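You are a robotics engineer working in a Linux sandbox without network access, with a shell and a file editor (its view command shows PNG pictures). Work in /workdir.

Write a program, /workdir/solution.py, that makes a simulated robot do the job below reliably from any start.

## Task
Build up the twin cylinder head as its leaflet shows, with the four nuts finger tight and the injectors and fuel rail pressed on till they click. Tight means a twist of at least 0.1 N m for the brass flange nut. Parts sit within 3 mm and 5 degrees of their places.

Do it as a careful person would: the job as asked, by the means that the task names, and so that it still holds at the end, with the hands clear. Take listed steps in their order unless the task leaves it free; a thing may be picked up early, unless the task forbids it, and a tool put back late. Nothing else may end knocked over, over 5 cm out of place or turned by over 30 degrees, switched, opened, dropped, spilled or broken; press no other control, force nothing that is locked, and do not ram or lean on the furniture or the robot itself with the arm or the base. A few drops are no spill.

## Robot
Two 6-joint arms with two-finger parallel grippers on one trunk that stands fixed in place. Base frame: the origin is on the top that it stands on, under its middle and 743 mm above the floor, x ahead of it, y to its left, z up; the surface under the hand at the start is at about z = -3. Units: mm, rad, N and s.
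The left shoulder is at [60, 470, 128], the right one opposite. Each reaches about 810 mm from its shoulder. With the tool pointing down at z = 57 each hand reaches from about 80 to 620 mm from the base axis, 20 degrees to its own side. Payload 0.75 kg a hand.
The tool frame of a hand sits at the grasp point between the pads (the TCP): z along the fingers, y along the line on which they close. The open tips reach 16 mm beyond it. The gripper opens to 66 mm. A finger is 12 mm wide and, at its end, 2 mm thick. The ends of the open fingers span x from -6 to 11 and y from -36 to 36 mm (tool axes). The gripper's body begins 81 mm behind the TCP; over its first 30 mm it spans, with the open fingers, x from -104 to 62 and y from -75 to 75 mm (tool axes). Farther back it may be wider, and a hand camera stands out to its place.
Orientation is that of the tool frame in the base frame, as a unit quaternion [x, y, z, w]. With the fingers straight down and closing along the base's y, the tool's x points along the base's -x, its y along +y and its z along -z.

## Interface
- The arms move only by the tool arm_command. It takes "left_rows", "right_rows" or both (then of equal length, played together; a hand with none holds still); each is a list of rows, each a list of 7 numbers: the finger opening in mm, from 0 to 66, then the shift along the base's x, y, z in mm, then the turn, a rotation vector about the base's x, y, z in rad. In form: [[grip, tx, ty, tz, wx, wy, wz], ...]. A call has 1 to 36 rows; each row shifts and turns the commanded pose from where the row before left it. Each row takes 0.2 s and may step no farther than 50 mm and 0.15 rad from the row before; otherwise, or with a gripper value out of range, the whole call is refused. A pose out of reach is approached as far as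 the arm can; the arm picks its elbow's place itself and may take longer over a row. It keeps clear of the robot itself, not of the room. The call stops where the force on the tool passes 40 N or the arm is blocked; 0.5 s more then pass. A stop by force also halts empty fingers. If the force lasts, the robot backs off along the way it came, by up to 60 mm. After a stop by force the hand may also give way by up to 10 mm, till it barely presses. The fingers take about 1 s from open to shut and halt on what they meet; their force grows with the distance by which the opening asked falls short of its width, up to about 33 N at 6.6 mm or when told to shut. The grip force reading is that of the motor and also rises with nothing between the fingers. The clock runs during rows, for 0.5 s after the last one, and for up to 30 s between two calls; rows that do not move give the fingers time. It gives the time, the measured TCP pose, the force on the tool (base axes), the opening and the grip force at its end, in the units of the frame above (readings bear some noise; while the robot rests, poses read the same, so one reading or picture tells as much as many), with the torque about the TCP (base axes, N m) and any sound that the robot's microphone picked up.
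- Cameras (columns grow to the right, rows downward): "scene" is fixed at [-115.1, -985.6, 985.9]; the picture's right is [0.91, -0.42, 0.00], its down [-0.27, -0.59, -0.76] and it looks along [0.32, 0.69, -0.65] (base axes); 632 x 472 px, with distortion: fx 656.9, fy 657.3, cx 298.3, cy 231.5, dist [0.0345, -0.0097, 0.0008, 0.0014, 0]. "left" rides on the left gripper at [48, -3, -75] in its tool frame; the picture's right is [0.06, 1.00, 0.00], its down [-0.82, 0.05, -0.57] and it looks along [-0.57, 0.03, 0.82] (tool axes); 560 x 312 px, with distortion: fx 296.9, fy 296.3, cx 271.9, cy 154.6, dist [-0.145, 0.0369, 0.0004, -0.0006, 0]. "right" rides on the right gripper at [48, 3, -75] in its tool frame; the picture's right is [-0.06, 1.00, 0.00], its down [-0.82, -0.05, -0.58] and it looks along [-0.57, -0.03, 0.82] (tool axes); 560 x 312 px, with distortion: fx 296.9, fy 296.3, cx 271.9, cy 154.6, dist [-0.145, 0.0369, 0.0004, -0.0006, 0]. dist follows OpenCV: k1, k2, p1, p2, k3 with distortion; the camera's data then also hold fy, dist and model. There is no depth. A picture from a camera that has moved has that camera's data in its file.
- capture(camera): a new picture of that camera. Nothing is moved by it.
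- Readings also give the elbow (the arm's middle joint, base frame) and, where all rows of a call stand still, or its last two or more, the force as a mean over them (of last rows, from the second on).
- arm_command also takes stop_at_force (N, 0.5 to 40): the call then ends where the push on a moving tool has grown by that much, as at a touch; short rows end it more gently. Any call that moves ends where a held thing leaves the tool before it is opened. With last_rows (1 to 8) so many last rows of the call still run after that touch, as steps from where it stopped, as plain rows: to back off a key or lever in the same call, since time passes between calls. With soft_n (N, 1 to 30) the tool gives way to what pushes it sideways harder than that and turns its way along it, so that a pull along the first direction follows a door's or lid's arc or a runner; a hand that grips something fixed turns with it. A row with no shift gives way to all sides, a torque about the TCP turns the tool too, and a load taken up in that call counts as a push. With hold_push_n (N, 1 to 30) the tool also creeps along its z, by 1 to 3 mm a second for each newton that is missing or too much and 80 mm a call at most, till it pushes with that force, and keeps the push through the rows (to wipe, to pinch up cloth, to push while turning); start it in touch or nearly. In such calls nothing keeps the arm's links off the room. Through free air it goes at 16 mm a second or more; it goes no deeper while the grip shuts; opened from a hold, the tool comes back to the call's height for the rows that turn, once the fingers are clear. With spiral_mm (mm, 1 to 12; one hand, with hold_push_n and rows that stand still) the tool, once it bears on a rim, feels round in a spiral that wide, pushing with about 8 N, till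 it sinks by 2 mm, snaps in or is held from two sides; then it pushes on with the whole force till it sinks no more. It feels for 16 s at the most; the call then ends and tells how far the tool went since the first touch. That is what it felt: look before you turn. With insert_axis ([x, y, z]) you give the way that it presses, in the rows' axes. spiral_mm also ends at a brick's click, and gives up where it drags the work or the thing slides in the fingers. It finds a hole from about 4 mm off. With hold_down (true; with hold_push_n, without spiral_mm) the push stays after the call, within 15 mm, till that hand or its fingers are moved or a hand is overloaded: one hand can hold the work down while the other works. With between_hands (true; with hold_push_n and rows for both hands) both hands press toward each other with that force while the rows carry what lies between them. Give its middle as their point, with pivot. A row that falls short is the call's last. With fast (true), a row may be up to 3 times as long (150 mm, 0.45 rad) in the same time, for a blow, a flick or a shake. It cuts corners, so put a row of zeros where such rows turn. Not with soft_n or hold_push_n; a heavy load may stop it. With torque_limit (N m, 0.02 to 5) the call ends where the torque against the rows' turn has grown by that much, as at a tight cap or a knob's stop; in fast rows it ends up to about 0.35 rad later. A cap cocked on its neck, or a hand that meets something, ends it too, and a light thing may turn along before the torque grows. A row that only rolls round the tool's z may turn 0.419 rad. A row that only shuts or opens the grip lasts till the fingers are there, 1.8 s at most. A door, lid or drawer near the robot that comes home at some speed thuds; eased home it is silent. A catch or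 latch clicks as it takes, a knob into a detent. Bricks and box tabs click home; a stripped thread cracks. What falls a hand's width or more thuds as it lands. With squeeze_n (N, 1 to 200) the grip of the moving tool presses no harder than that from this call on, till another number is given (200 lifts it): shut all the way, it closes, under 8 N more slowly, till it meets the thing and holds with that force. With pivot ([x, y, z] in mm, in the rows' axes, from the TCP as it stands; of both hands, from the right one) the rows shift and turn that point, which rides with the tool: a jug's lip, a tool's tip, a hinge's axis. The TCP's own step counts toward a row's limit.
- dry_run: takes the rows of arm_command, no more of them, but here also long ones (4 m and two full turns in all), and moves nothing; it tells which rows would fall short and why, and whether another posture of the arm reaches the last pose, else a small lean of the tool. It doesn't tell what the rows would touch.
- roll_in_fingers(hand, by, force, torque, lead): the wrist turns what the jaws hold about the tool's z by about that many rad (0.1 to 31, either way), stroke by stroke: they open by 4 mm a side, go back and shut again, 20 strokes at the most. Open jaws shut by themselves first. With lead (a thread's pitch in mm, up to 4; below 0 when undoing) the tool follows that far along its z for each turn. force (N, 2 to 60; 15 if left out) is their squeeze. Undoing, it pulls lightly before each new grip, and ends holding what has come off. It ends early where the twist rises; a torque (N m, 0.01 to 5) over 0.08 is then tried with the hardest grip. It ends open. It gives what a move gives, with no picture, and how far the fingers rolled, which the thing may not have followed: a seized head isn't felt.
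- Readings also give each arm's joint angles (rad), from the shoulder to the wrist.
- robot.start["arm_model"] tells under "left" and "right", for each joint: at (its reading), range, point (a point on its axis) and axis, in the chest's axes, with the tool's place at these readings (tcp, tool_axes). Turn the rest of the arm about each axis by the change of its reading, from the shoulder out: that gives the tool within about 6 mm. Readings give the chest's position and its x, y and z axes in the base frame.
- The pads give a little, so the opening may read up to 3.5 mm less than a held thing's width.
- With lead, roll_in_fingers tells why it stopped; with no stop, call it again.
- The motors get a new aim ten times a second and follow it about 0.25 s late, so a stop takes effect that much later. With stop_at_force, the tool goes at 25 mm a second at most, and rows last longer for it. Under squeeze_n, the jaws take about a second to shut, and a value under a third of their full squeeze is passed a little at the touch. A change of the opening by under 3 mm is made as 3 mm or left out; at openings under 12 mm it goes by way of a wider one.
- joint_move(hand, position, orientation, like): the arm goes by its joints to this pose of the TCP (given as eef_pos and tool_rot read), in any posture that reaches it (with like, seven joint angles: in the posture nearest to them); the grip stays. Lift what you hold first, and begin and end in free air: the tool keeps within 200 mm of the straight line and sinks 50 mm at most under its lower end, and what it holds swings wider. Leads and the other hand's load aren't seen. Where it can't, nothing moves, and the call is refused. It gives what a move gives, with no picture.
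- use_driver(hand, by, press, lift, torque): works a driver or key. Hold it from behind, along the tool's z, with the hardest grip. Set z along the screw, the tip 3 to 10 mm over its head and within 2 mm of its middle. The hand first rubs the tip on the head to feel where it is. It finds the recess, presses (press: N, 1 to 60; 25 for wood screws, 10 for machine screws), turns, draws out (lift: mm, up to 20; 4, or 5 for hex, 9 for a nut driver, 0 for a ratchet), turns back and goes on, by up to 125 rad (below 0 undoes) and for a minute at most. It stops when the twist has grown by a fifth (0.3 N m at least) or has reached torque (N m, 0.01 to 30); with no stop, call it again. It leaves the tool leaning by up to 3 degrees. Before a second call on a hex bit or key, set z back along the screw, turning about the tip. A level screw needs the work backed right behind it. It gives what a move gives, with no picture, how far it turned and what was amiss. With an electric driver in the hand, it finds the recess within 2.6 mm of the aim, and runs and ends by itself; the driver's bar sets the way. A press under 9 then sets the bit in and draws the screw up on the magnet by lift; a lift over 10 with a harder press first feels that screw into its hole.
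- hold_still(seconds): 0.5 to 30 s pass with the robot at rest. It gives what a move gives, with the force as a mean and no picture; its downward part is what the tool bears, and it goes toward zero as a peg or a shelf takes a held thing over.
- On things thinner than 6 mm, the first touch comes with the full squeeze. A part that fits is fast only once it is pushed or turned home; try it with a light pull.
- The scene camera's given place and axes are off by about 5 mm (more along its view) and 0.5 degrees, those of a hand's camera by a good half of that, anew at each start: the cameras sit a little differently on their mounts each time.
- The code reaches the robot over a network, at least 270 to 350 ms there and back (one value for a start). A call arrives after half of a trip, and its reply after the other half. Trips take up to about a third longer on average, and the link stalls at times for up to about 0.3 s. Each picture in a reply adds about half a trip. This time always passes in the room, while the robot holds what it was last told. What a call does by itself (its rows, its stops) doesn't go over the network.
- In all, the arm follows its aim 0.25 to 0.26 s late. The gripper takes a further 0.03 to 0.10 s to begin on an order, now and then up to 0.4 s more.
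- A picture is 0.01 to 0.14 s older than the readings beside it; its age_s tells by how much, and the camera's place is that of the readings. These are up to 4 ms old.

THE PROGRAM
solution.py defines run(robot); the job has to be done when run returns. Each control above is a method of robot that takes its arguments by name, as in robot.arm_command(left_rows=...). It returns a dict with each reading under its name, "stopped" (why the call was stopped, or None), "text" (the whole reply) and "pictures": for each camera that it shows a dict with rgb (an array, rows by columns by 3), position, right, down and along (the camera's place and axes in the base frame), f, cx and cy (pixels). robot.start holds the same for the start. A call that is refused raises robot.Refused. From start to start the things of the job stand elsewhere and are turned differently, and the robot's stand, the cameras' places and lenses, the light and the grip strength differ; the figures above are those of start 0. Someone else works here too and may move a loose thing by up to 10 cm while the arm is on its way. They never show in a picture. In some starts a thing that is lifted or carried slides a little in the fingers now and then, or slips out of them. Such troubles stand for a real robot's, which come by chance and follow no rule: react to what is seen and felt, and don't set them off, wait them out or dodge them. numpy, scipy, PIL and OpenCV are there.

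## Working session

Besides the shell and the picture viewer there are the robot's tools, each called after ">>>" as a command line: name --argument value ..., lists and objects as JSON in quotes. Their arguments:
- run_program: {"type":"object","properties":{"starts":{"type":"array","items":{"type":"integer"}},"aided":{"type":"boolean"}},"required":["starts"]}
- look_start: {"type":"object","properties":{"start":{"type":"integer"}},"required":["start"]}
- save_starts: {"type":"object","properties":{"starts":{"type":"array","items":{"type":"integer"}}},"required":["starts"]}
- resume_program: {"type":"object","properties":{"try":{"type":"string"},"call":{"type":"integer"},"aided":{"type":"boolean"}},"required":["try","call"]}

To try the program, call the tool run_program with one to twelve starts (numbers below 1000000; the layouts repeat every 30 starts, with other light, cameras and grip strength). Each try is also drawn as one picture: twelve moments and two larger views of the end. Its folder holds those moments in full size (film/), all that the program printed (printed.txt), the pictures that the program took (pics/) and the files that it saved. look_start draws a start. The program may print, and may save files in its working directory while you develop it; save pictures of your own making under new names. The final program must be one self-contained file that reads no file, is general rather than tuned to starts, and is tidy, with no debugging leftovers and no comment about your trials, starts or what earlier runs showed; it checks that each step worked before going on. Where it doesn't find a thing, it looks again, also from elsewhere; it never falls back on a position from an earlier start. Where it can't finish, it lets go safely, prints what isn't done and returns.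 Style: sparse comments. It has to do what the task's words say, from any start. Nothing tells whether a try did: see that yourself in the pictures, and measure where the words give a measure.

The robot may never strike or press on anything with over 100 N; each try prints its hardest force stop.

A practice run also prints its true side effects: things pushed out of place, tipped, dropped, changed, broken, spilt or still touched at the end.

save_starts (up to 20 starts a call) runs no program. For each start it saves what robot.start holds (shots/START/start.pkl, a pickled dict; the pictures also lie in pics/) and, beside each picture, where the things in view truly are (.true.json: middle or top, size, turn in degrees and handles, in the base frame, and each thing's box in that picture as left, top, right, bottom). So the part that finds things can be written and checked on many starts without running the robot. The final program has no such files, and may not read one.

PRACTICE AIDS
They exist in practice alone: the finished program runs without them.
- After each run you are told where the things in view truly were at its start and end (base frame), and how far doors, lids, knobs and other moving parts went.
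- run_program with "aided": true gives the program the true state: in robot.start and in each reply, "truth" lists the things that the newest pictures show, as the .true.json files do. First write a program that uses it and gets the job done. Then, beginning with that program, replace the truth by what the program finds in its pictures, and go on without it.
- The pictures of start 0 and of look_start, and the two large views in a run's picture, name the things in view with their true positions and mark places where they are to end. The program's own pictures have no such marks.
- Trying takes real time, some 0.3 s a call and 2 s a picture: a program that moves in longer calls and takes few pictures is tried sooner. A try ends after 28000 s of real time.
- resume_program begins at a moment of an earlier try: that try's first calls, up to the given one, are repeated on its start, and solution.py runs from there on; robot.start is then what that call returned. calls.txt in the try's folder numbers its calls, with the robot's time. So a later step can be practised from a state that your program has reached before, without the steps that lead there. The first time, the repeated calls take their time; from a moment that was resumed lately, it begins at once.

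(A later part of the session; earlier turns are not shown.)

```bash
cd /workdir && cat src/f_find.py src/g_room.py; cat dev/full.py dev/wrap.py
```

```text
# ---------------------------------------------------------------- finding parts

ROOM_LOW, ROOM_HIGH, CELL = np.array([-60.0, -760.0]), np.array([840.0, 760.0]), 2.0


def mosaic(pictures, tone, z):
    """Plan of a tone at the level z, mostly from the steepest views of each spot."""
    xs, ys = (np.arange(a + 1.5 * CELL, b, 4 * CELL) for a, b in zip(ROOM_LOW, ROOM_HIGH))
    points = grid(xs, ys, [z]).reshape(len(xs), len(ys), 3)
    total, count = 0.0, 1e-3
    for picture in pictures:
        coarse = np.dstack([picture.project(points), unit(picture.eye - points)[..., 2] ** 4])
        u, v, weight = cv2.split(cv2.resize(coarse.astype(np.float32), None, fx=4, fy=4))
        total = total + weight * cv2.remap(picture.tones[tone], u, v, cv2.INTER_LINEAR) / 255
        count = count + weight * cv2.remap(picture.clear, u, v, cv2.INTER_NEAREST)
    return total / count


def grow(image, mm):
    cells = 2 * int(round(mm / CELL)) + 1
    return cv2.dilate(image, cv2.getStructuringElement(cv2.MORPH_ELLIPSE, (cells, cells)))


def footprint(points, half):
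    patch = np.zeros((2 * half + 1,) * 2, np.float32)
    patch[tuple((points[:, :2] / CELL + half).round().astype(int).T)] = 1
    return cv2.morphologyEx(patch, cv2.MORPH_CLOSE, np.ones((5, 5)))


def likeness(shape, picture, pose):
    return agreement(shape, picture, pose)[0][0]


def locate(kind, picture, poses, reach, spread=None, axes=None, across=(0, 1)):
    """Likeness and pose of the best fit near any of these poses."""
    fits = []
    for pose in search(kind.shape, picture, poses, reach, (np.eye(3) if axes is None else axes).T[list(across)], 2):
        for _ in range(2):
            pose = refine(kind.shape, [picture], pose, kind.lying if spread is None else spread,
                          kind.level_axes(pose) if axes is None else axes)
        fits.append((likeness(kind.shape, picture, pose), pose))
    return max(fits, key=lambda fit: fit[0])


class Survey:
    """Pictures of the bench, and what can be found in them."""

    def __init__(self, head, pictures):
        self.head, self.pictures, self.casting = head, pictures, head_shape(head.size)
        self.bare = (mosaic(pictures, MAT, head.bench) > 0.3).astype(np.uint8)
        self.on_mat = np.uint8(cv2.blur(self.bare.astype(np.float32), (45, 45)) > 0.08)
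        outline = (apply(head.pose, self.casting.corners)[:, 1::-1] - ROOM_LOW[::-1]) / CELL
        cv2.fillConvexPoly(self.on_mat, cv2.convexHull(outline.astype(np.int32)), 0)

    def guesses(self, kind, rest, level, count):
        """Places and turns at which a patch of the part's tone has its outline."""
        faces = kind.shape.faces
        upward = faces[:, 3:6] @ rest[2, :3] > (0.6 if kind.tone == STEEL else 0.1)
        top = apply(rest, faces[upward & (faces[:, 6] == kind.tone), :3])
        plan = mosaic(self.pictures, kind.tone, level + top[:, 2].mean())
        half, steps = int((kind.shape.radius + 14) / CELL), int(kind.shape.radius / 2) + 1
        best, yaws = np.zeros_like(plan), np.zeros_like(plan)
        for yaw in np.arange(steps) * 2 * np.pi / steps:
            body = footprint(apply(turn(2, yaw) @ rest, faces[:, :3]), half)
            window = grow(body, kind.surround) / grow(body, kind.surround).sum()
            patch = cv2.blur(footprint(apply(turn(2, yaw), top), half), (3, 3))
            patch -= (patch * window).sum()
            spread = cv2.filter2D(plan ** 2, -1, window) - cv2.filter2D(plan, -1, window) ** 2
            response = cv2.filter2D(plan, -1, patch * window) / np.sqrt((spread + 0.01) * (patch ** 2 * window).sum())
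            response *= 1 - cv2.filter2D(self.bare, cv2.CV_32F, body / body.sum())
            yaws[response > best] = yaw
            best = np.maximum(best, response)
        peaks = np.argwhere((best >= grow(best, 8 + kind.shape.radius / 10)) & (best > 0.15) & (self.on_mat > 0))
        peaks = peaks[np.argsort(-best[tuple(peaks.T)])[:count]]
        return [shift(*(ROOM_LOW + CELL * peak), level) @ turn(2, yaws[tuple(peak)]) for peak in peaks]

    def witnesses(self, shape, pose, count=3):
        """The pictures with the fullest, nearest and steepest view of a shape."""
        points = apply(pose, shape.faces[::len(shape.faces) // 30 + 1, :3])
        middle, back, merits = points.mean(0), inv(self.head.pose), []
        for picture in self.pictures:
            seen = picture.sees(points)
            if seen.any():
                seen &= self.casting.unhidden(apply(back, points + 2 * EZ), apply(back, picture.eye))
            merits.append(seen.mean() ** 4 * (picture.eye[2] - middle[2]) ** 2 / norm(picture.eye - middle) ** 3)
        return [self.pictures[i] for i in np.argsort(merits)[::-1][:count] if merits[i] > 0.3 * max(merits)]

    def find(self, kind, rests):
        """Likeness and pose of all that looks like this sort of part, the best first."""
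        found, shape = [], kind.shape
        yaws = (np.array([[0], [np.pi]]) + np.array([-1, 0, 1]) * 5 / shape.radius).ravel()
        for rest in rests:
            for guess in self.guesses(kind, rest, self.head.bench, 8):
                fits = [locate(kind, view, [guess @ turn(2, yaw) @ rest for yaw in yaws], max(10, shape.radius / 2.3))
                        for view in self.witnesses(shape, guess @ rest)]
                fits.sort(key=lambda fit: -fit[0])
                if fits:
                    found.append((np.mean([score for score, _ in fits[:2]]), fits[0][1]))
        distinct = []
        for score, pose in sorted(found, key=lambda fit: -fit[0]):
            if all(norm(apply(pose, shape.middle) - apply(other, shape.middle)) > 14 for _, other in distinct):
                distinct.append((score, pose))
        return distinct


# ---------------------------------------------------------------- keeping clear, and planning moves

HOVER, PLAY, RELEASE_PLAY = 55.0, 6.0, 3.0
BLOCKED, RESTAGING = 60.0, 7.0
BODY = np.vstack([grid(both(0, 25), np.linspace(-75, 75, 7), [-81, -110]), grid([-36, 26], both(35), [-135, -160]),
                  grid([-92, -60], both(21), [-88, -150]), grid([-118], both(21), [-110, -150]),
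                  grid([44, 62], both(10), [-72, -95]), ring(42, 8, -185), ring(42, 8, -225)])
Move = collections.namedtuple("Move", "cost index arm grip source target seats")


def finger_points(gap):
    corners = finger_sections(gap)[:4]
    corners = np.concatenate([np.linspace(*corners[:2], 5), np.linspace(*corners[1:3], 3)[1:], corners[3:]])
    points = np.concatenate([corners, (corners[:, :2] + corners[:, 2:]) / 2], 1).reshape(-1, 3)
    return np.vstack([points, points * [1, -1, 1]])


def cells(points):
    index = np.rint((np.clip(points[..., :2], ROOM_LOW, ROOM_HIGH - CELL) - ROOM_LOW) / CELL).astype(np.int32)
    return index[..., 0], index[..., 1]


def scatter(poses, points):
    return points @ poses[:, :3, :3].transpose(0, 2, 1) + poses[:, None, :3, 3]


class Part:
    def __init__(self, kind, pose):
        self.kind, self.pose, self.seat = kind, pose, None
        self.doubts = np.zeros((len(SIDE), len(kind.grips)))  # extra cost of grips that went wrong

    @property
    def middle(self):
        return apply(self.pose, self.kind.shape.middle)


class Room:
    """Height maps: of what is surely there, and of what may be there as no picture shows the mat behind it."""

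    def __init__(self, survey, parts, shoulders):
        self.bench, self.bare = survey.head.bench, survey.bare
        self.xy = ROOM_LOW + CELL * np.stack(np.indices(self.bare.shape), -1)
        self.carved = self.carve(survey.pictures)
        self.fixed = np.full(self.bare.shape, self.bench, np.float32)
        self.draw(self.fixed, survey.casting, survey.head.pose)
        for radius, height in (47, 60), (22, 600):
            self.fixed[norm(self.xy) < radius] = height
        for shoulder in shoulders:
            self.fixed[(np.abs(self.xy - shoulder[:2] + [20, 0]) < [130, 110]).all(2)] = self.bench + 2
            for radius, height in (95, 25), (72, 85), (55, 400):
                self.fixed[norm(self.xy - shoulder[:2]) < radius] = height
        self.bulky = self.bench
        self.update(parts)
        self.carved[(grow(self.sure, 10) > self.bench + 1) & (self.carved < 70)] = self.bench
        self.carved[grow(self.fixed, 14) > self.bench + 1] = self.bench
        self.bulky = grow(-grow(-self.carved, 30), 24) - 45
        self.update(parts)

    def carve(self, pictures):
        spots = self.xy[::2, ::2].reshape(-1, 2)
        heights = np.where(self.bare[::2, ::2].ravel(), 0, 300).astype(np.float32)
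        for level, picture in itertools.product((12, 25, 40, 60, 85, 115, 150, 200, 250), pictures):
            unsure = np.flatnonzero(heights > level)
            above = picture.eye[2] - self.bench
            if above > level + 20:
                behind = picture.eye[:2] + (spots[unsure] - picture.eye[:2]) * above / (above - level)
                mat = sample(picture.tones[MAT], picture.project(np.c_[behind, np.full(len(behind), self.bench)]))
                heights[unsure[(mat > 250) & (self.bare[cells(behind)] > 0)]] = level
        heights = heights.reshape(self.bare[::2, ::2].shape).repeat(2, 0).repeat(2, 1)
        # Tall things are stands that lean back from their front foot.
        x = self.xy[..., 0]
        behind_foot = x - np.maximum.accumulate(np.where(self.bare, x, -np.inf), 0)
        return (self.bench + np.minimum(heights, np.maximum(45, 3 * behind_foot))).astype(np.float32)

    def draw(self, heights, shape, pose):
        rows, columns = cells(apply(pose, shape.corners))
        box = np.s_[rows.min():rows.max() + 1, columns.min():columns.max() + 1]
        top = shape.heights(pose, self.xy[box].reshape(-1, 2))
        heights[box] = np.maximum(heights[box], top.reshape(heights[box].shape))

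    def update(self, parts):
        self.sure = self.fixed.copy()
        for part in parts:
            self.draw(self.sure, part.kind.shape, part.pose)
        maybe = np.maximum(self.sure, self.carved)
        firm = np.maximum(self.sure, self.bulky)
        self.maybe, self.near = maybe, grow(maybe, 14)
        self.finger_limits = [(firm + 0.5, BLOCKED), (grow(firm, 2), 3), (grow(maybe, 2), 1), (grow(maybe, 6), 0.5)]
        self.body_limits = [(grow(firm, 6) + 3, BLOCKED), (maybe, 10), (self.near + 8, 3), (grow(maybe, 30) + 16, 0.7)]

    def taken(self, points):
        """The share of these points that lie where something else is known to be."""
        return np.mean(self.maybe[cells(points)] > self.bench + 3)

    @staticmethod
    def crowding(poses, points, limits):
        """A cost for each pose that grows as these points come near anything."""
        points = scatter(poses.astype(np.float32), points.astype(np.float32))
        at = cells(points)
        return sum(cost * (points[..., 2] < heights[at]).sum(1) ** 0.25 for heights, cost in limits)

    def way_cost(self, poses, load):
        """The same for a way through the air with the fingers open or round a load."""
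        return (self.crowding(poses, BODY, self.body_limits) + self.crowding(poses, load, self.body_limits)).sum()

    def stages(self, kind, near):
        """Poses at which a part can be put down for a while: close to it, between the arms and before each."""
        spots = grid(np.arange(100, 500, 25), np.arange(-400, 401, 25))
        taken = (grow(1 - self.bare, 14) > 0) | (self.near > self.bench + 1)
        outline = kind.shape.faces[::len(kind.shape.faces) // 60 + 1, :3]
        stages = []
        for rest in kind.rests[:kind.bench_rests]:
            span = 2 * np.pi / (kind.symmetry if abs(rest[2, 2]) > 0.9 else 1)
            for yaw in np.arange(0, span - 0.01, np.pi / 6):
                poses = np.tile(shift(z=self.bench) @ turn(2, yaw) @ rest, (len(spots), 1, 1))
                poses[:, :2, 3] += spots
                poses = poses[~taken[cells(scatter(poses, outline))].any(1)]
                for anchor in [near[:2], *grid([110, 160], both(0, 50, 100)), *grid([230, 330, 430], both(220, 330))]:
                    stages += list(poses[np.argsort(norm(poses[:, :2, 3] - anchor))[:1]])
        return stages

    def grasp_costs(self, arms, kind, poses, rise, play=PLAY):
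        """The cost of holding a part at each pose, by arm, grip, pose and twin."""
        costs = np.full((len(arms), len(kind.grips), len(poses) * len(kind.twins)), np.inf)
        turned = (np.array(poses)[:, None] @ kind.twins).reshape(-1, 4, 4)
        for g, grip in enumerate(kind.grips):
            tools = turned @ grip.pose
            some = np.flatnonzero(tools[:, 2, 3] - 85 * tools[:, 2, 2] > self.bench + 30)
            some = some[tools[some, 2, 2] < 0.2]
            if not len(some):
                continue
            tools = tools[some]
            backed = tools @ shift(z=-HOVER)
            cost = (grip.cost + 2.5 * np.arccos(np.clip(-tools[:, 2, 2], -1, 1))
                    + self.crowding(tools, finger_points(grip.width + 2 * play), self.finger_limits)
                    + np.maximum(*(self.crowding(T, BODY, self.body_limits) for T in (tools, backed))))
            for a, arm in enumerate(arms):
                costs[a, g, some] = cost + np.max([arm.kin.strain(T) for T in (tools, shift(z=rise) @ tools)], 0)
        return costs.reshape(len(arms), len(kind.grips), len(poses), -1)

    def plan(self, arms, part, goals, perches):
        """The first move of the best way to bring a part to one of the goals, regripping it where needed."""
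        kind = part.kind
        picks = self.grasp_costs(arms, kind, [part.pose], 30)[:, :, 0] + part.doubts[..., None]
        places = self.grasp_costs(arms, kind, goals, kind.entry - kind.release + 6, RELEASE_PLAY)
        places[:, [not grip.seats for grip in kind.grips]] = np.inf
        targets, ahead = list(goals), np.zeros(len(goals))
        if (picks.min(2) + places.min((2, 3))).min() > picks.min() + places.min() + RESTAGING:
            stages = self.stages(kind, part.middle) + perches
            places = np.concatenate([places, self.grasp_costs(arms, kind, stages, 30)], 2)
            holds = places.min(3)
            detour = RESTAGING + np.array([norm(stage[:3, 3] - part.middle) for stage in stages]) / 500
            targets, ahead = targets + stages, np.r_[ahead, np.full(len(stages), np.inf)]
            for _ in range(4):
                onward = (holds + (holds + ahead).min(2, keepdims=True)).min((0, 1))
                ahead[len(goals):] = onward[len(goals):] + detour
        total = picks.min(2)[..., None] + places.min(3) + ahead
        a, g, t = np.unravel_index(total.argmin(), total.shape)
        return Move(total.min(), (a, g), arms[a], kind.grips[g], part.pose @ kind.twins[picks[a, g].argmin()],
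                    targets[t] @ kind.twins[places[a, g, t].argmin()], t < len(goals))


JOB=[None]; RB=[None]; SC=[0]
def f1(v): return '['+' '.join(f'{x:.1f}' for x in v)+']'
def pose6(T): d=between(np.eye(4),T); return f1(d[:3])+f1(np.degrees(d[3:]))
def tru(part,frame=None):
    tr=[t for t in RB[0].truth or [] if t['name'].endswith(part.kind.name)]
    if not tr: return ''
    t=min(tr,key=lambda t:norm(t['centre']-part.middle)); return f"truth-mine {f1(t['centre']-part.middle)} tilt {t['tilt']} yaw {t['yaw']}"
def hook(cls,name,after=None,before=None):
    f=getattr(cls,name)
    def g(s,*a,**k):
        if before: before(s,*a,**k)
        try: r=f(s,*a,**k)
        except Setback as e:
            if not hasattr(e,'told'): e.told=1; D('SETBACK in',name,':',e)
            raise
        if after: after(s,r,*a,**k)
        return r
    setattr(cls,name,g)
_locate=locate
def locate(*a,**k):
    r=_locate(*a,**k); SC[0]=r[0]; return r
_look=Arm.look
def look(s):
    p=_look(s); s.last=p; TAG('',camera=p.camera,tool=p.tool,gap=p.gap,mat=s.kin.mat,size=JOB[0].head.size if JOB[0].head.state is not None else 1); return p
Arm.look=look
def shown(j,part,tag): TAG(tag,kind=type(part.kind).__name__,pose=part.pose); return f'{likeness(part.kind.shape,j.arm.last,part.pose):.2f}'
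def hp(j,T): return f1(apply(inv(j.head.pose),T[:3,3])/j.head.size)
def save(): pickle.dump(LOG,open('log.pkl','wb'))
hook(Job,'__init__',lambda j,r,robot:(JOB.__setitem__(0,j),RB.__setitem__(0,robot)))
hook(Job,'explore',lambda j,r:(D('HEAD',f1(j.head.state*[1,1,1,57.3,100]),'pics',len(j.head.pictures),'missing',[j.missing(k) for k in j.kinds]),TAG('explored',state=j.head.state,err=[a.kin.error for a in j.arms])))
hook(Job,'install',lambda j,r,k,n:D('DONE',k.name,n),lambda j,k,n:D('== install',k.name,n))
hook(Job,'choose',lambda j,r,k,s:D('plan',r[1].arm.hand,f'cost {r[1].cost:.0f} grip {r[1].index[1]}','from',f1(r[0].middle),'SEAT' if r[1].seats else 'stage '+f1(r[1].target[:3,3])))
hook(Job,'seek',lambda j,r,k,n:D('seek',k.name,f1(n),'missing',j.missing(k),f1(j.parts[-1].middle),f'up {j.parts[-1].pose[2,2]:.1f}'))
hook(Job,'adopt',None,lambda j,k,found,e:j.room and D(' found',' '.join(f'{s:.2f}@{apply(T,k.shape.middle)[0]:.0f},{apply(T,k.shape.middle)[1]:.0f}/{T[2,2]:.0f}' for s,T in found[:6])))
hook(Job,'spot',lambda j,r,p,reach:D(' spot',shown(j,p,'spot'),f1(p.middle-j._m),f'z {apply(p.pose,p.kind.shape.corners)[:,2].min()-j.head.bench:.1f}',tru(p)),lambda j,p,reach:setattr(j,'_m',p.middle))
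hook(Job,'pick',None,lambda j,p,m:setattr(j,'_move',m))
hook(Job,'feel',lambda j,r,p,**k:D(' feel',shown(j,p,'feel'),f'alt {SC[0]:.2f} gap {j.arm.gap-j._move.grip.width:.1f}',pose6(j.held@j._move.grip.pose),'at',hp(j,p.pose),tru(p)))
hook(Job,'misfit',lambda j,r,p,s:D(' misfit',shown(j,p,'misfit'),f1(r[:3]@j.head.pose[:3,:3]),f1(np.degrees(r[3:]@j.head.pose[:3,:3])),tru(p)))
hook(Arm,'press',lambda a,r,F:D('  press',f1(F),hp(JOB[0],a.pose),'gap',a.gap))
hook(Arm,'twist',lambda a,r,ang,*x,**k:ang>0 and D('  twist',f'q6 {a.q[5]:.2f}',hp(JOB[0],a.pose),'gap',a.gap,'STOP' if r else '',[t['centre'][2] for t in RB[0].truth or [] if 'nut' in t['name'] and norm(t['centre']-a.pose[:3,3])<25]))
hook(Job,'sight_nut',lambda j,r,p,s:D(' sight',shown(j,p,'sight'),f1(p.pose[:3,3]-s[:3,3]),f'yaw {np.degrees(np.arctan2(p.pose[1,0],p.pose[0,0]))%60:.0f}',tru(p)))
for n in ('lower','bring','start_nut','run_down','fit','recover','travel','let_go','carry'): hook(Job,n)
_run=run
def run(robot): guarded(_run,robot)
import pickle, time, traceback, sys, os
np.set_printoptions(precision=2,suppress=True,linewidth=200)
_dev=open('dev.txt','w')
LOG=[]; TRUTH={}; T0=time.time(); NOW=[0]
def D(*a):
    print(f'[{len(LOG)-1} t={NOW[0]:.0f} r={time.time()-T0:.0f}]',*[round(float(x),2) if isinstance(x,(float,np.floating)) else x for x in a],file=_dev,flush=True)
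def TAG(tag,**k): LOG[-1][3].update(tag=tag,**k)
class Proxy:
    def __init__(s,robot):
        s._r=robot; s.start=robot.start; s.Refused=robot.Refused; s.truth=robot.start.get('truth')
        LOG.append(('start',{},s.pack(robot.start),{}))
    def pack(s,r):
        r=dict(r); r['pictures']={c:{**p,'rgb':cv2.imencode('.png',p['rgb'][...,::-1])[1]} for c,p in r.get('pictures',{}).items()}; return r
    def __getattr__(s,n):
        def f(**k):
            r=getattr(s._r,n)(**k)
            LOG.append((n,k,s.pack(r),{})); NOW[0]=r.get('t',NOW[0]); s.truth=r.get('truth')
            ex={a:b for a,b in r.items() if not a.startswith(('left_','right_','chest','left joints','right joints','stopped in')) and a not in('t','text','truth','pictures','taken','stops so far') and b is not None}
            if ex and 'torque grew' not in str(ex): D('  !',str(ex).replace('; the commanded pose is now the measured one','')[:190])
            return r
        return f
def guarded(fn,robot):
    try: fn(Proxy(robot))
    except Exception: D(traceback.format_exc()); print(traceback.format_exc()[-400:])
    D('end cpu',time.process_time())
    pickle.dump(LOG,open('log.pkl','wb'))
```

```bash
cd /workdir && cat src/h_job.py
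```

```text
# ---------------------------------------------------------------- the job

# Heading, reach and lean of the looks over the bench; roll, lean and sway of the looks at the head.
LOOKOUTS = [(1.2, 560, .55), (0.8, 570, .6), (0.35, 570, .6), (-0.1, 560, .55), (-0.3, 400, .55), (0.25, 400, .55),
            (0.8, 400, .55), (1.33, 400, .55), (1.45, 290, .4), (0.65, 290, .4), (-0.15, 290, .4)]
HEAD_VIEWS = [(2.5, .6, 0), (1.4, .3, -.3), (1.4, .7, .3), (0, .5, 0), (0, -.1, .3), (0, .1, -.3), (-1.4, .2, .2),
              (-1.4, .7, -.2)]
NUDGES = np.vstack([np.zeros((2, 3)), ring(1.3, 4)])
NEAR = 22.0
STROKE, PITCH, FINGER_TIGHT = 5 * np.pi / 3, 1.25, 0.2
CLICK_FORCES = (10, 17, 24, 30)


class Job:
    def __init__(self, robot):
        self.robot = robot
        self.arms = [Arm(robot, hand) for hand in SIDE]
        self.arm = self.arms[1]  # the one at work; the other is parked
        self.head = Head()
        self.kinds, self.parts, self.phantoms = [], [], []
        self.survey = self.room = None
        self.held = None  # pose of the part in hand, in the tool's frame

    # -------- getting about

    def park(self):
        self.travel(self.arm.posture(self.arm.around(0.2, 280, 330), 0, 0.2), OPEN)

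    def use(self, arm):
        if arm is not self.arm:
            self.park()
            self.arm = arm

    def travel(self, goal, grip=None, part=None):
        """Swing to a pose by the shortest way that keeps clear of things."""
        arm, kin = self.arm, self.arm.kin
        q = kin.solve(goal)
        path = arm.swing([q])
        if self.room:
            load = finger_points(max(arm.gap, grip or 0))[::5]
            if part:
                load = np.vstack([load, apply(self.held, part.kind.shape.corners[::7])])
            ways = [arm.swing([kin.raised(arm.q, height, reach), kin.raised(q, height, reach), q], 0.7 if part else 1)
                    for height, reach in itertools.product((0, 130, 180, 230, 300), (600, 420))]
            poses = [np.array([kin.read_pose(q + kin.error[kin.joint_rows]) for q in way]) for way in ways]
            path = ways[np.argmin([len(way) + self.room.way_cost(way[1:-2], load) for way in poses])]
        arm.follow(path, grip)

    # -------- finding things

    def view_head(self):
        arm, pictures = self.arm, []
        for roll, lean, sway in HEAD_VIEWS:
            for extra in np.arange(0, 0.8, 0.1):
                posture = arm.posture(self.head.at(-10)[:3, 3], roll, lean + extra, sway)
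                views = [arm.view(posture, distance, 0.42) for distance in range(170, 400, 10)]
                view = next((view for view in views if view[2, 3] > 190), None)
                if view is not None and arm.kin.strain(view) < np.inf and abs(arm.kin.solve(view)[5] - roll) < 1.5:
                    self.travel(view)
                    pictures.append(arm.look())
                    if self.head.observe(pictures[-1], search=True):
                        self.head.adjust()
                    break
        return pictures

    def explore(self):
        """Look over the bench with both hands, calibrate the arms on the head and find the parts."""
        head, seen = self.head, []
        for arm, lookouts in zip(self.arms, (LOOKOUTS, LOOKOUTS[::-1])):
            self.use(arm)
            pictures = [Picture(self.robot.start["pictures"][arm.hand], arm.kin)]
            for heading, reach, lean in lookouts:
                self.travel(arm.posture(arm.around(heading, reach, 330), 2.85, lean))
                pictures.append(arm.look())
            spots = grid(np.arange(100, 520, 15), np.arange(-500, 320, 15), [0])
            arm.kin.mat = np.median(np.vstack([sample(p.smooth, p.project(spots))[p.sees(spots)] for p in pictures]), 0)
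            head.tips[arm.kin] = pictures[0], finger_tips(pictures)
            for heading, reach, roll in itertools.product((0.9, 1.2), (520, 430), (2.0, 0.0)):
                if any([head.observe(picture, search=True) for picture in pictures]):
                    break
                self.travel(arm.posture(arm.around(heading, reach, 290), roll, 0.45))
                pictures.append(arm.look())
            if head.state is None:
                raise Setback("the cylinder head wasn't found")
            head.adjust(4)
            self.travel(arm.posture(arm.around(1.0, 400, 330), 2.85, 0.3))
            pictures += self.view_head()
            self.travel(arm.posture(arm.around(1.0, 400, 330), -1, 0.3))
            seen += pictures
            head.recheck(seen)
        self.survey = Survey(head, seen)
        self.kinds = [kind(head.size) for kind in (Tappet, Camshaft, Cap, Nut, Injector, Rail)]
        for kind in self.kinds:
            self.adopt(kind, self.survey.find(kind, kind.rests[:kind.usual_rests]), kind.enough)
        self.room = Room(self.survey, self.parts, [arm.kin.shoulder for arm in self.arms])

    def missing(self, kind):
        return len(kind.seats) - sum(part.kind is kind for part in self.parts)

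    def adopt(self, kind, found, enough):
        """Take the best finds that aren't known parts for the missing ones."""
        def belief(find):
            middle = apply(find[1], kind.shape.middle)
            taken = self.room.taken(apply(find[1], kind.shape.faces[:, :3])) if self.room else 0
            return find[0] * (1 - 0.6 * taken) * 0.75 ** sum(norm(middle - phantom) < 12 for phantom in self.phantoms)

        for find in sorted(found, key=belief, reverse=True):
            new = Part(kind, find[1])
            if self.missing(kind) and belief(find) > enough and all(norm(new.middle - p.middle) > 15 for p in self.parts):
                self.parts.append(new)

    def seek(self, kind, near):
        """Look for missing parts from where the spot is best seen, then from everywhere else."""
        spots = np.r_[near[:2], self.head.bench] + np.vstack([ring(radius, 8) for radius in (20, 60, 100)])
        lookouts, wanted = [p for p in self.survey.pictures if p.tool[2, 3] > 250], np.ones(len(spots))
        pictures = []
        self.room.update(self.parts)
        for count, enough in (3, kind.enough), (5, kind.enough), (len(lookouts) - 8, 0.5 * kind.enough):
            batch = []
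            for _ in range(count):
                batch.append(max(lookouts, key=lambda p: wanted @ p.sees(spots)))
                lookouts.remove(batch[-1])
                wanted *= 1 - 0.6 * batch[-1].sees(spots)
            for arm in sorted(self.arms, key=lambda arm: arm is not self.arm):
                for lookout in (p for p in self.survey.pictures if p in batch and p.kin is arm.kin):
                    self.use(arm)
                    self.travel(lookout.tool, OPEN)
                    pictures.append(arm.look())
            self.adopt(kind, Survey(self.head, pictures).find(kind, kind.rests[:kind.plain_rests]), enough)
            if not self.missing(kind):
                return

    def spot(self, part, reach):
        """Measure a lying part from where the hand is."""
        kind, middle = part.kind, shift(*part.middle)
        round_ = kind.symmetry > 6 and abs(part.pose[2, 2]) > 0.9
        yaws = [0] if round_ else np.array(both(0, 3, 6) if reach > 8 else both(0, 1.5)) / kind.shape.radius
        poses = [middle @ turn(2, yaw) @ inv(middle) @ part.pose for yaw in yaws]
        score, pose = locate(kind, self.arm.look(), poses, reach)
        if score < kind.enough * (0.75 if reach > 8 else 0.4):
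            self.phantoms.append(part.middle)
            self.parts.remove(part)
            raise Setback("it wasn't where it had been seen")
        part.pose = pose

    # -------- picking up and putting down

    def feel(self, part, slides=True):
        """Measure how the part sits in the fingers."""
        picture, kind = self.arm.look(), part.kind
        tool, tip = picture.tool, shift(TIP_X, 0, TIP_Z - 5)
        pose = refine(kind.shape, [picture], tool @ self.held, (1, 0.5, 0.6, 0.03, 0.02, 0.02), tool[:3, :3])
        score = likeness(kind.shape, picture, pose)
        if slides:
            tilts = np.array(both(0, 2, 4, 7)) / max(kind.shape.radius, 20)
            other = locate(kind, picture, [tool @ tip @ turn(1, tilt) @ inv(tip) @ self.held for tilt in tilts], 10,
                           (3, 0.5, 3, 0.03, 0.08, 0.02), tool[:3, :3], (0, 2))
            if other[0] > 1.15 * score:
                score, pose = other
        self.held, part.pose = inv(tool) @ pose, pose
        if self.arm.gap < 6:
            raise Setback("it slipped out of the fingers")

    def pick(self, part, move):
        """Take the part up; False if it lies so much otherwise than thought that the move needs planning again."""
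        arm, width = self.arm, move.grip.width
        planned = move.source @ move.grip.pose
        hand = inv(part.pose) @ planned
        self.travel(planned @ shift(z=-HOVER), width + 30)
        self.spot(part, 16)
        change = between(planned, part.pose @ hand)
        if norm(change[:3]) > 5 or norm(change[3:]) > 0.15:
            return False
        arm.glide(part.pose @ hand @ shift(z=-NEAR), grip=width + 2 * PLAY)
        self.spot(part, 4)
        tool = part.pose @ hand
        arm.settle(tool @ shift(z=-NEAR), 1.5, 3)
        for short in 1.5, 0, -1:
            arm.glide(tool @ shift(z=-short), 8, free=False)
            if norm(between(arm.pose, tool)[:3]) < 5:
                break
        else:
            raise Setback("the fingers didn't get round it")
        arm.settle(tool, 0.8)
        arm.set_grip(0)
        if not -4 < arm.gap - width < 2.5:
            arm.set_grip(width + 2 * PLAY)
            raise Setback("the fingers didn't close on it squarely")
        # The fingers bring it into line between them; along them it stays as it lay.
        self.held = inv(move.grip.pose)
        self.held[:3, 3] += (inv(arm.pose) @ tool)[:3, 3] * [1, 0, 1]
        self.feel(part, slides=False)
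        arm.glide(shift(z=30) @ arm.pose, 8)
        return True

    def bring(self, part, move, target, rise):
        """Carry the part to over a target and see that it still sits well in the fingers."""
        self.travel(shift(z=rise + 25) @ target @ inv(self.held), part=part)
        self.feel(part)
        slide = between(np.eye(4), self.held @ move.grip.pose)
        if norm(slide[:3]) > 12 or norm(slide[3:]) > 0.4:
            raise Setback("it slid too far in the fingers")

    def lower(self, part, target, rise):
        """Bring the part down to a target that it starts to enter at rise; where it catches, try beside."""
        arm = self.arm
        for nudge in NUDGES:
            goal = shift(*nudge) @ target @ inv(self.held)
            arm.glide(shift(z=rise + 5) @ goal, 10)
            arm.settle(shift(z=rise + 4) @ goal, 0.5, 2)
            height, stalls = rise + 4, 0
            while stalls < 2:
                base = goal if height > rise - 2 else shift(z=-height) @ arm.pose
                arm.glide(shift(z=max(min(height, rise) - 7, -1 - 2 * stalls)) @ base, 3, free=False)
                self.feel(part)
                last, height = height, part.middle[2] - apply(target, part.kind.shape.middle)[2]
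                if height < 3:
                    return
                stalls += height > min(last, rise) - 1.5
            arm.glide(shift(z=rise + 6) @ goal, 6, free=False)
            self.feel(part)
        raise Setback("it wouldn't go into its place")

    def let_go(self):
        arm = self.arm
        self.held = None
        arm.set_grip(arm.gap + 2 * RELEASE_PLAY + 1.5)
        arm.glide(arm.pose @ shift(z=-NEAR), 8)
        arm.glide(arm.pose @ shift(z=NEAR - HOVER), grip=arm.grip + 16)

    def put_down(self, part, target):
        self.arm.glide(shift(z=4) @ target @ inv(self.held), 10)
        self.arm.glide(target @ inv(self.held), 2, free=False)
        part.pose = target
        self.let_go()

    # -------- making things fast

    def press_till_click(self):
        arm, before = self.arm, self.arm.clicks
        for force in CLICK_FORCES:
            arm.press(-force * EZ)
            if arm.clicks > before:
                break
        arm.relax()
        return arm.clicks > before

    def touch(self, place):
        """Set the shut fingertips on a place, in line with its x."""
        tools = np.array([place @ turn(2, yaw) @ DOWN @ shift(-TIP_X, 0, -TIP_Z) for yaw in (0, np.pi)])
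        costs = np.array([arm.kin.strain(tools) + (arm is not self.arm) for arm in self.arms])
        a, t = np.unravel_index(costs.argmin(), costs.shape)
        self.use(self.arms[a])
        self.travel(shift(z=30) @ tools[t], 0)
        self.arm.glide(shift(z=7) @ tools[t])
        self.arm.settle(shift(z=6) @ tools[t], 1, 2)
        self.arm.glide(shift(z=-3) @ tools[t], 3, free=False)

    def back_off(self):
        self.arm.glide(self.arm.pose @ shift(z=-NEAR), 8, free=False)
        self.arm.glide(self.arm.pose @ shift(z=NEAR - HOVER), grip=45)

    def over_stud(self, seat, arm):
        """Poses of a nut on the tip of its stud with the wrist wound back, upright or leaned a little for reach."""
        point = seat[:3, 3] + self.head.size * Nut.entry * EZ
        return [arm.posture(point, -arm.kin.side * STROKE / 2, lean) @ DOWN for lean in (0, 0.025, 0.05, 0.075)]

    def start_nut(self, part, top):
        """Set the nut on its stud and turn it till a light pull shows that the thread has taken."""
        arm = self.arm
        for nudge in NUDGES:
            goal = top @ DOWN
            goal[:3, 3] += nudge - goal[:3, :3] @ self.held[:3, 3]
            arm.glide(shift(z=5) @ goal, 10)
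            arm.settle(shift(z=4) @ goal, 0.5, 2)
            arm.glide(shift(z=-2) @ goal, 2, free=False)
            if not arm.twist(STROKE, 1.0, torque_limit=FINGER_TIGHT):
                low = arm.pose[2, 3]
                for _ in range(2):
                    arm.press(5 * EZ)
                if arm.pose[2, 3] < low + 2:
                    arm.relax()
                    return
                arm.glide(shift(z=8) @ arm.pose)
            arm.twist(arm.kin.side * (arm.kin.solve(goal)[5] - arm.aim[5]))
            self.feel(part)
        raise Setback("the thread didn't take")

    def sight_nut(self, part, seat):
        """See how far down its stud the nut is, and how it is turned."""
        kind = part.kind
        poses = [seat @ shift(z=z) @ turn(2, yaw) for z in np.arange(0, kind.entry + 1, 2) for yaw in np.arange(6) * np.pi / 18]
        score, part.pose = locate(kind, self.arm.look(), poses, 1.5, (0.6, 0.6, 1.5, 0.01, 0.01, 0.1))
        if score < kind.enough:
            self.parts.remove(part)
            raise Setback("the nut came off its stud")

    def run_down(self, part, seat, top, grip):
        """Turn a started nut, stroke by stroke, till it is finger tight twice over."""
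        arm, self.held, tight = self.arm, None, 0
        for _ in range(16):
            arm.set_grip(grip.width + 2 * PLAY)
            if tight:
                arm.glide(shift(z=14) @ arm.pose)
            arm.twist(-STROKE / 2 - arm.kin.side * arm.q[5])
            self.sight_nut(part, seat)
            yaw = (between(top, part.pose)[5] + 0.8) % (np.pi / 3) - 0.8
            # Spinning needs the nut on the wrist's axis; tightening needs it in the middle of the pads.
            tool = top @ turn(2, yaw)
            tool[:3, 3] = part.pose[:3, 3]
            tool = tool @ grip.pose @ shift(-TIP_X * tight)
            if tight:
                arm.glide(shift(z=11) @ tool)
                arm.glide(shift(z=1) @ tool, 6, free=False)
            arm.settle(tool, 0.8, 1.0)
            arm.set_grip(0)
            try:
                angle = 1.5 if tight else STROKE / 2 - arm.kin.side * arm.q[5]
                feed = PITCH * self.head.size * angle / (2 * np.pi)
                tight = tight + 1 if arm.twist(angle, feed, 0.1 if tight else 0.41, torque_limit=FINGER_TIGHT) else 0
            except Setback:
                tight = 1
            if tight == 2:
                return
        raise Setback("the nut didn't come tight")

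    def misfit(self, part, seat):
        """Look at a part that was let go on its seat: its shift and turn from there."""
        kind = part.kind
        twin = min(kind.twins, key=lambda twin: norm(between(seat @ twin, part.pose)[3:]))
        poses = [shift(z=z) @ seat @ twin for z in np.arange(0, kind.entry + 3, 2.0)]
        score, pose = locate(kind, self.arm.look(), poses, 1, (0.6, 0.6, 2, 0.03, 0.03, 0.05))
        part.pose = pose
        return between(seat @ twin, pose)

    def fit(self, part, move, seat):
        """Bring the part in hand home to its seat."""
        kind, arm = part.kind, self.arm
        clicks = sum(arm.clicks for arm in self.arms)
        if isinstance(kind, Nut):
            tops = self.over_stud(seat, arm)
            top = tops[np.argmin(arm.kin.strain(shift(z=6) @ np.array(tops) @ move.grip.pose) + np.arange(len(tops)))]
            self.bring(part, move, top, 0)
            self.start_nut(part, top)
            self.run_down(part, seat, top, kind.grips[0])
            seat = shift(*seat[:3, 3]) @ turn(2, np.arctan2(arm.pose[1, 0], arm.pose[0, 0]))
        else:
            self.bring(part, move, move.target, kind.entry - kind.release)
            self.lower(part, move.target, kind.entry - kind.release)
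        if isinstance(kind, Injector) and sum(arm.clicks for arm in self.arms) == clicks:
            self.press_till_click()
        self.let_go()
        miss = self.misfit(part, seat)
        if isinstance(kind, Rail):
            self.room.update(self.parts)
            for x in both(PORT_Y):
                self.touch(shift(z=miss[2]) @ seat @ shift(x * kind.size, 0, 8 * kind.size) @ turn(2, QUARTER))
                self.press_till_click()
                self.back_off()
            miss = self.misfit(part, seat)
        if norm(miss[:3]) > 4.5:
            raise Setback("it doesn't sit right")

    # -------- step by step

    def choose(self, kind, seat):
        """The loose part that is best brought to a seat, and its next move."""
        goals, perches = [shift(z=kind.release) @ seat], []
        if isinstance(kind, Nut):
            goals = [top for arm in self.arms for top in self.over_stud(seat, arm)]
        if isinstance(kind, Injector):
            perches = [goals[0] @ turn(2, yaw) for yaw in np.arange(1, 24) * np.pi / 12]
        options = []
        for part in self.parts:
            if part.kind is kind and part.seat is None:
                self.room.update([other for other in self.parts if other is not part])
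                move = self.room.plan(self.arms, part, goals, perches)
                at_seat = norm(part.middle - apply(seat, kind.shape.middle)) < 30
                options.append((move.cost + (move.arm is not self.arm) - 1000 * at_seat, len(options), part, move))
        if not options or min(options)[0] == np.inf:
            raise Setback("it is out of reach" if options else "it wasn't found")
        return min(options)[2:]

    def carry(self, part, move, seat):
        """Make one move with a part; True once it sits on its seat."""
        self.room.update(self.parts)
        self.use(move.arm)
        if not self.pick(part, move):
            return False
        self.room.update([other for other in self.parts if other is not part])
        if move.seats:
            self.fit(part, move, seat)
        elif norm(move.target[:2, 3] - seat[:2, 3]) < 1:
            self.bring(part, move, move.target, part.kind.entry - part.kind.release)
            self.lower(part, move.target, part.kind.entry - part.kind.release)
            part.pose = move.target
            self.let_go()
        else:
            self.bring(part, move, move.target, 0)
            self.put_down(part, move.target)
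        return move.seats

    def recover(self, part, move):
        """Put back what is still in hand, and get clear."""
        arm = self.arm
        arm.relax()
        if self.held is not None and arm.gap > 6:
            arm.glide(shift(z=25) @ arm.pose, 8, free=False)
            self.travel(shift(z=30) @ move.source @ move.grip.pose, part=part)
            self.put_down(part, move.source)
        else:
            self.let_go()

    def install(self, kind, number):
        """Fill one seat, starting over after a setback."""
        seat = self.head.pose @ kind.seats[number]
        near, trouble, setbacks = seat[:3, 3], "it kept moving", 0
        for _ in range(24):
            part = move = None
            try:
                if self.missing(kind):
                    self.seek(kind, near)
                part, move = self.choose(kind, seat)
                if self.carry(part, move, seat):
                    part.seat = number
                    return
            except Setback as setback:
                near, trouble, setbacks = self.arm.pose[:3, 3], setback, setbacks + 1
                if part:
                    part.doubts[move.index] += 3
                    with contextlib.suppress(Setback):
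                        self.recover(part, move)
                if setbacks == 4:
                    break
        raise Setback(f"{kind.name}: {trouble}")

    def build(self):
        self.explore()
        for kind in self.kinds:
            # The seats farthest from where the parts lie come first, so that no hand reaches over a fitted one.
            side = sum(part.middle[1] for part in self.parts if part.kind is kind)
            for number in np.argsort([side * seat[1, 3] for seat in kind.seats]):
                self.install(kind, number)

    def undone(self):
        counts = [(kind, sum(p.kind is kind and p.seat is not None for p in self.parts)) for kind in self.kinds]
        return [f"{len(kind.seats) - done} x {kind.name}" for kind, done in counts if done < len(kind.seats)]


def run(robot):
    job = Job(robot)
    try:
        job.build()
        print("The cylinder head is built up.")
    except (Setback, robot.Refused) as trouble:
        print(f"Stopped ({trouble}). Not fitted: {', '.join(job.undone()) or 'all parts'}.")
    with contextlib.suppress(Setback, robot.Refused):
        job.park()
```

```bash
cd /workdir && sed -n 145,185p src/b_pic.py; cat dev/rp.py dev/sh.py dev/lg.sh dev/build.py dev/ed.py dev/tplan.py; ls runs/020_start12 runs/020_start12/film | head -40; head -20 runs/020_start12/calls.txt
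```

```text
        whole = sample(self.clear, at).min() > 0.99 and np.all(values[:, 0] < 0.8 * values[:, -1])
        return uv if whole and np.std(edge - basis @ fit) < 0.05 and abs(fit[2] - 1) < 0.17 else None


@functools.lru_cache(6)
def evidence(picture, slack):
    """Maps (0 to 255) of edges by their direction, then of the tones."""
    if slack > 1:
        maps = evidence(picture, 1).copy()
        for layer in maps[:WAYS]:
            layer[:] = cv2.blur(cv2.dilate(layer, np.ones((2 * slack - 1,) * 2)), (3, 3)) * picture.clear
        return maps
    level = cv2.blur(picture.grey, (7, 7))[..., None] + 40
    gx, gy = (cv2.Sobel(picture.smooth, -1, i, 1 - i) / 8 / level for i in (1, 0))
    xx, xy, yy = (cv2.transform(a * b, np.ones((1, 3))) for a, b in ((gx, gx), (gx, gy), (gy, gy)))
    strength = np.sqrt(xx + yy) + 1e-6
    crest = ramp(strength / cv2.dilate(strength, np.ones((3, 3))), 0.35, 0.8) * ramp(strength, 0.02, 0.12)
    cos, sin = (xx - yy) / strength ** 2, 2 * xy / strength ** 2
    maps = [crest * ramp(float(c) * cos + float(s) * sin, 0.3, 0.8) for c, s, _ in ring(1, WAYS)]
    return np.concatenate([(255 * np.array(maps)).astype(np.uint8) * picture.clear, picture.tones])


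def finger_tips(pictures):
    """Pixels of the two open fingertips, from pictures with different things behind them."""
    first = pictures[0]
    light = np.log(np.percentile([p.grey for p in pictures], 60, axis=0).astype(np.float32) + 10)
    tips = []
    for side in (1, -1):
        y = side * OPEN / 2
        tip = np.array([TIP_X, y, TIP_Z])
        corners = tip + [[-10.3, side * 0.7, -16], [-5.15, 0, 0], [5.15, 0, 0], [9.3, side * 5.6, -16]]
        uv = first.project(apply(first.tool, corners))
        points = np.vstack([np.linspace(a, b, 12)[1:-1] for a, b in zip(uv, uv[1:])])
        normals = np.repeat(unit(np.diff(uv, axis=0))[:, ::-1] * [1, -1], 10, axis=0)
        normals *= np.sign(((points - uv.mean(0)) * normals).sum(1))[:, None]
        offset = np.zeros(2)
        for span, step, depth in ((26, 1.0, 2.0), (1.5, 0.1, 0.7)):
            tries = offset + grid(*[np.arange(-span, span + step / 2, step)] * 2)
            at = points + tries[:, None]
            image = light if step == 1.0 else np.exp(light)
            contrast = sample(image, at + depth * normals) - sample(image, at - depth * normals)
# replay helpers for full runs: pics(run) -> {call: Picture with .info}
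import sys,glob,pickle; sys.path.insert(0,'/workdir/dev')
from sol import *
from mont import mont
np.set_printoptions(precision=2,suppress=True,linewidth=200)
class K: pass
_kinds={}
def kind_of(name,size):
    key=(name,round(size,3))
    if key not in _kinds: _kinds[key]=globals()[name](size)
    return _kinds[key]
def load(run): return pickle.load(open(glob.glob('/workdir/runs/'+run)[0]+'/log.pkl','rb'))
def pic(L,i):
    name,args,r,info=L[i]; d=dict(r['pictures'][args['camera']]); d['rgb']=cv2.imdecode(d['rgb'],1)[...,::-1]
    p=Picture(d); p.kin=K(); p.kin.mat=info['mat']; p.camera,p.tool,p.gap=info['camera'],info['tool'],info['gap']; p.mask_fingers(); p.info=info; p.truth=r.get('truth')
    if 'kind' in info: p.kind=kind_of(info['kind'],info['size']); p.pose=info['pose']
    return p
def draw(p,shape,poses,size=400,pad=25):
    uv=p.project(apply(poses[-1],shape.corners)); lo=np.clip(uv.min(0)-pad,0,[550,300]).astype(int); hi=np.clip(uv.max(0)+pad,lo+8,[560,312]).astype(int)
    sc=size/max(hi-lo); im=cv2.resize(np.ascontiguousarray(p.rgb[lo[1]:hi[1],lo[0]:hi[0],::-1]),None,fx=sc,fy=sc,interpolation=cv2.INTER_CUBIC); im=(255*(im/255)**.7).astype(np.uint8)
    for T,col in zip(poses[::-1],[(255,255,0),(255,0,255)]):
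        for u in (p.project(apply(T,shape.seen_edges(p,T)[0]))-lo+.5)*sc-.5: cv2.circle(im,tuple(np.clip(u,-999,9999).round().astype(int).tolist()),1 if size>250 else 0,col,-1)
    return im
if __name__=='__main__':
    cols,size=int(sys.argv[1]),int(sys.argv[2]); ims,names=[],[]
    for a in sys.argv[3:]:
        if '_' in a: L=load(a); continue
        p=pic(L,int(a)); names.append(a+' '+p.info['tag'])
        ims.append(draw(p,p.kind.shape,[p.pose],size) if 'kind' in p.info else cv2.resize((255*(p.rgb[...,::-1]/255)**.7).astype(np.uint8),None,fx=size/560,fy=size/560,interpolation=cv2.INTER_AREA))
    cv2.imwrite('/workdir/v/a.jpg',mont(ims,cols,1,names))
import sys,pickle,cv2,glob; sys.path.insert(0,'/workdir/dev')
from mont import mont
run=glob.glob('/workdir/runs/'+sys.argv[1])[0]; cols=int(sys.argv[2]); sc=float(sys.argv[3]); L=pickle.load(open(run+'/log.pkl','rb'))
ids=[]
for a in sys.argv[4:]:
    if '-' in a: x,y=map(int,a.split('-')); ids+=range(x,min(y+1,len(L)))
    else: ids.append(int(a))
S=[(f"{i} {L[i][3].get('tag','')}",cv2.imdecode(p['rgb'],1)) for i in ids for p in L[i][2]['pictures'].values()]
cv2.imwrite('/workdir/v/a.jpg',mont([s[1] for s in S],cols,sc,[s[0] for s in S]))
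#!/bin/bash
# lg.sh RUN 'from regex' ['to regex'] : part of dev.txt
awk -v a="$2" -v b="${3:-NEVER}" '$0~a{on=1} on&&$0~b{exit} on' /workdir/runs/$1/dev.txt | sed -E 's/^\[([0-9]+) t=([0-9]+) r=[0-9]+\]/\1/; s/truth-mine/tm/; s/-0\.0/0/g; s/ 0\.0/ 0/g' | cut -c1-170
import sys,glob
src=''.join(open(f).read() for f in sorted(glob.glob('/workdir/src/*.py')))
open('/workdir/dev/sol.py','w').write(src.rstrip()+'\n')
if len(sys.argv)>1:
    src+='\n'+open('/workdir/dev/wrap.py').read()+'\n'+open(sys.argv[1]).read()
open('/workdir/solution.py','w').write(src.rstrip()+'\n')
compile(src,'solution.py','exec')
def sub(f,a,b):
    f='/workdir/'+f; s=open(f).read(); assert s.count(a)==1,(f,s.count(a),a); open(f,'w').write(s.replace(a,b))
def span(f,a,b,new):
    f='/workdir/'+f; s=open(f).read(); assert s.count(a)==1,(f,s.count(a),a); i=s.index(a); j=s.index(b,i+1) if b else len(s); open(f,'w').write(s[:i]+new+s[j:])
from off import *
import time
KINDS=[Tappet,Camshaft,Cap,Nut,Injector,Rail]
def world(s):
    f=f'/tmp/world{s}.pkl'
    arms,head,pics,truth=quick(s); arms=list(arms.values()); sv=Survey(head,[p for p in pics if p.tag in('start','survey','cal')]); kinds=[K(head.size) for K in KINDS]
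    if not os.path.exists(f):
        pickle.dump([sv.find(k,k.rests[:2 if isinstance(k,(Camshaft,Injector)) else 1]) for k in kinds],open(f,'wb'))
    F=pickle.load(open(f,'rb')); parts=[Part(k,T) for k,x in zip(kinds,F) for _,T in x[:len(k.seats)]]
    return arms,head,sv,kinds,parts,F,Room(sv,parts,[a.kin.shoulder for a in arms])
if __name__=='__main__':
  for s in eval(sys.argv[1]):
    arms,head,sv,kinds,parts,F,room=world(s); t0=time.time(); out=[]
    for k,x in zip(kinds,F):
        n=len(k.seats); o=[f'{k.name[:3]}[{int(100*x[n-1][0])}/{int(100*x[n][0]) if len(x)>n else 0}]']
        for seat in (k.seats[::-1] if k.name=='injector' else k.seats):
            G=head.pose@seat; goals=[shift(z=k.release)@G]; per=[G@turn(2,y) for y in np.arange(1,12)*np.pi/6] if k.name=='injector' else []
            txt=''
            for it in range(4):
                ms=[]
                for p in parts:
                    if p.kind is k and p.seat is None: room.update([q for q in parts if q is not p]); ms.append((room.plan(arms,p,goals,per,0),p))
                m,p=min(ms,key=lambda m:m[0].cost); p.pose=m.target
                txt+=m.arm.hand[0].upper()+(f'{m.cost:.0f}' if it==0 else '')
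                if m.seats: break
            p.seat=1; o.append(txt)
        out.append(' '.join(o))
    print(s,' | '.join(out),f'{time.time()-t0:.0f}s',flush=True)
runs/020_start12:
calls.txt
dev.txt
film
film.png
log.pkl
pics
printed.txt
solution.py

runs/020_start12/film:
00_0s.png
01_51s.png
02_95s.png
03_163s.png
04_305s.png
05_473s.png
06_650s.png
07_894s.png
08_1102s.png
09_1370s.png
10_1608s.png
11_1952s.png
1 2.7 s arm_command
2 6.9 s arm_command
3 7.2 s capture
4 10.0 s arm_command
5 10.3 s capture
6 13.1 s arm_command
7 13.5 s capture
8 16.3 s arm_command
9 16.7 s capture
10 19.3 s arm_command
11 19.6 s capture
12 22.2 s arm_command
13 22.6 s capture
14 25.4 s arm_command
15 25.7 s capture
16 28.4 s arm_command
17 28.7 s capture
18 30.9 s arm_command
19 31.3 s capture
20 34.1 s arm_command
```

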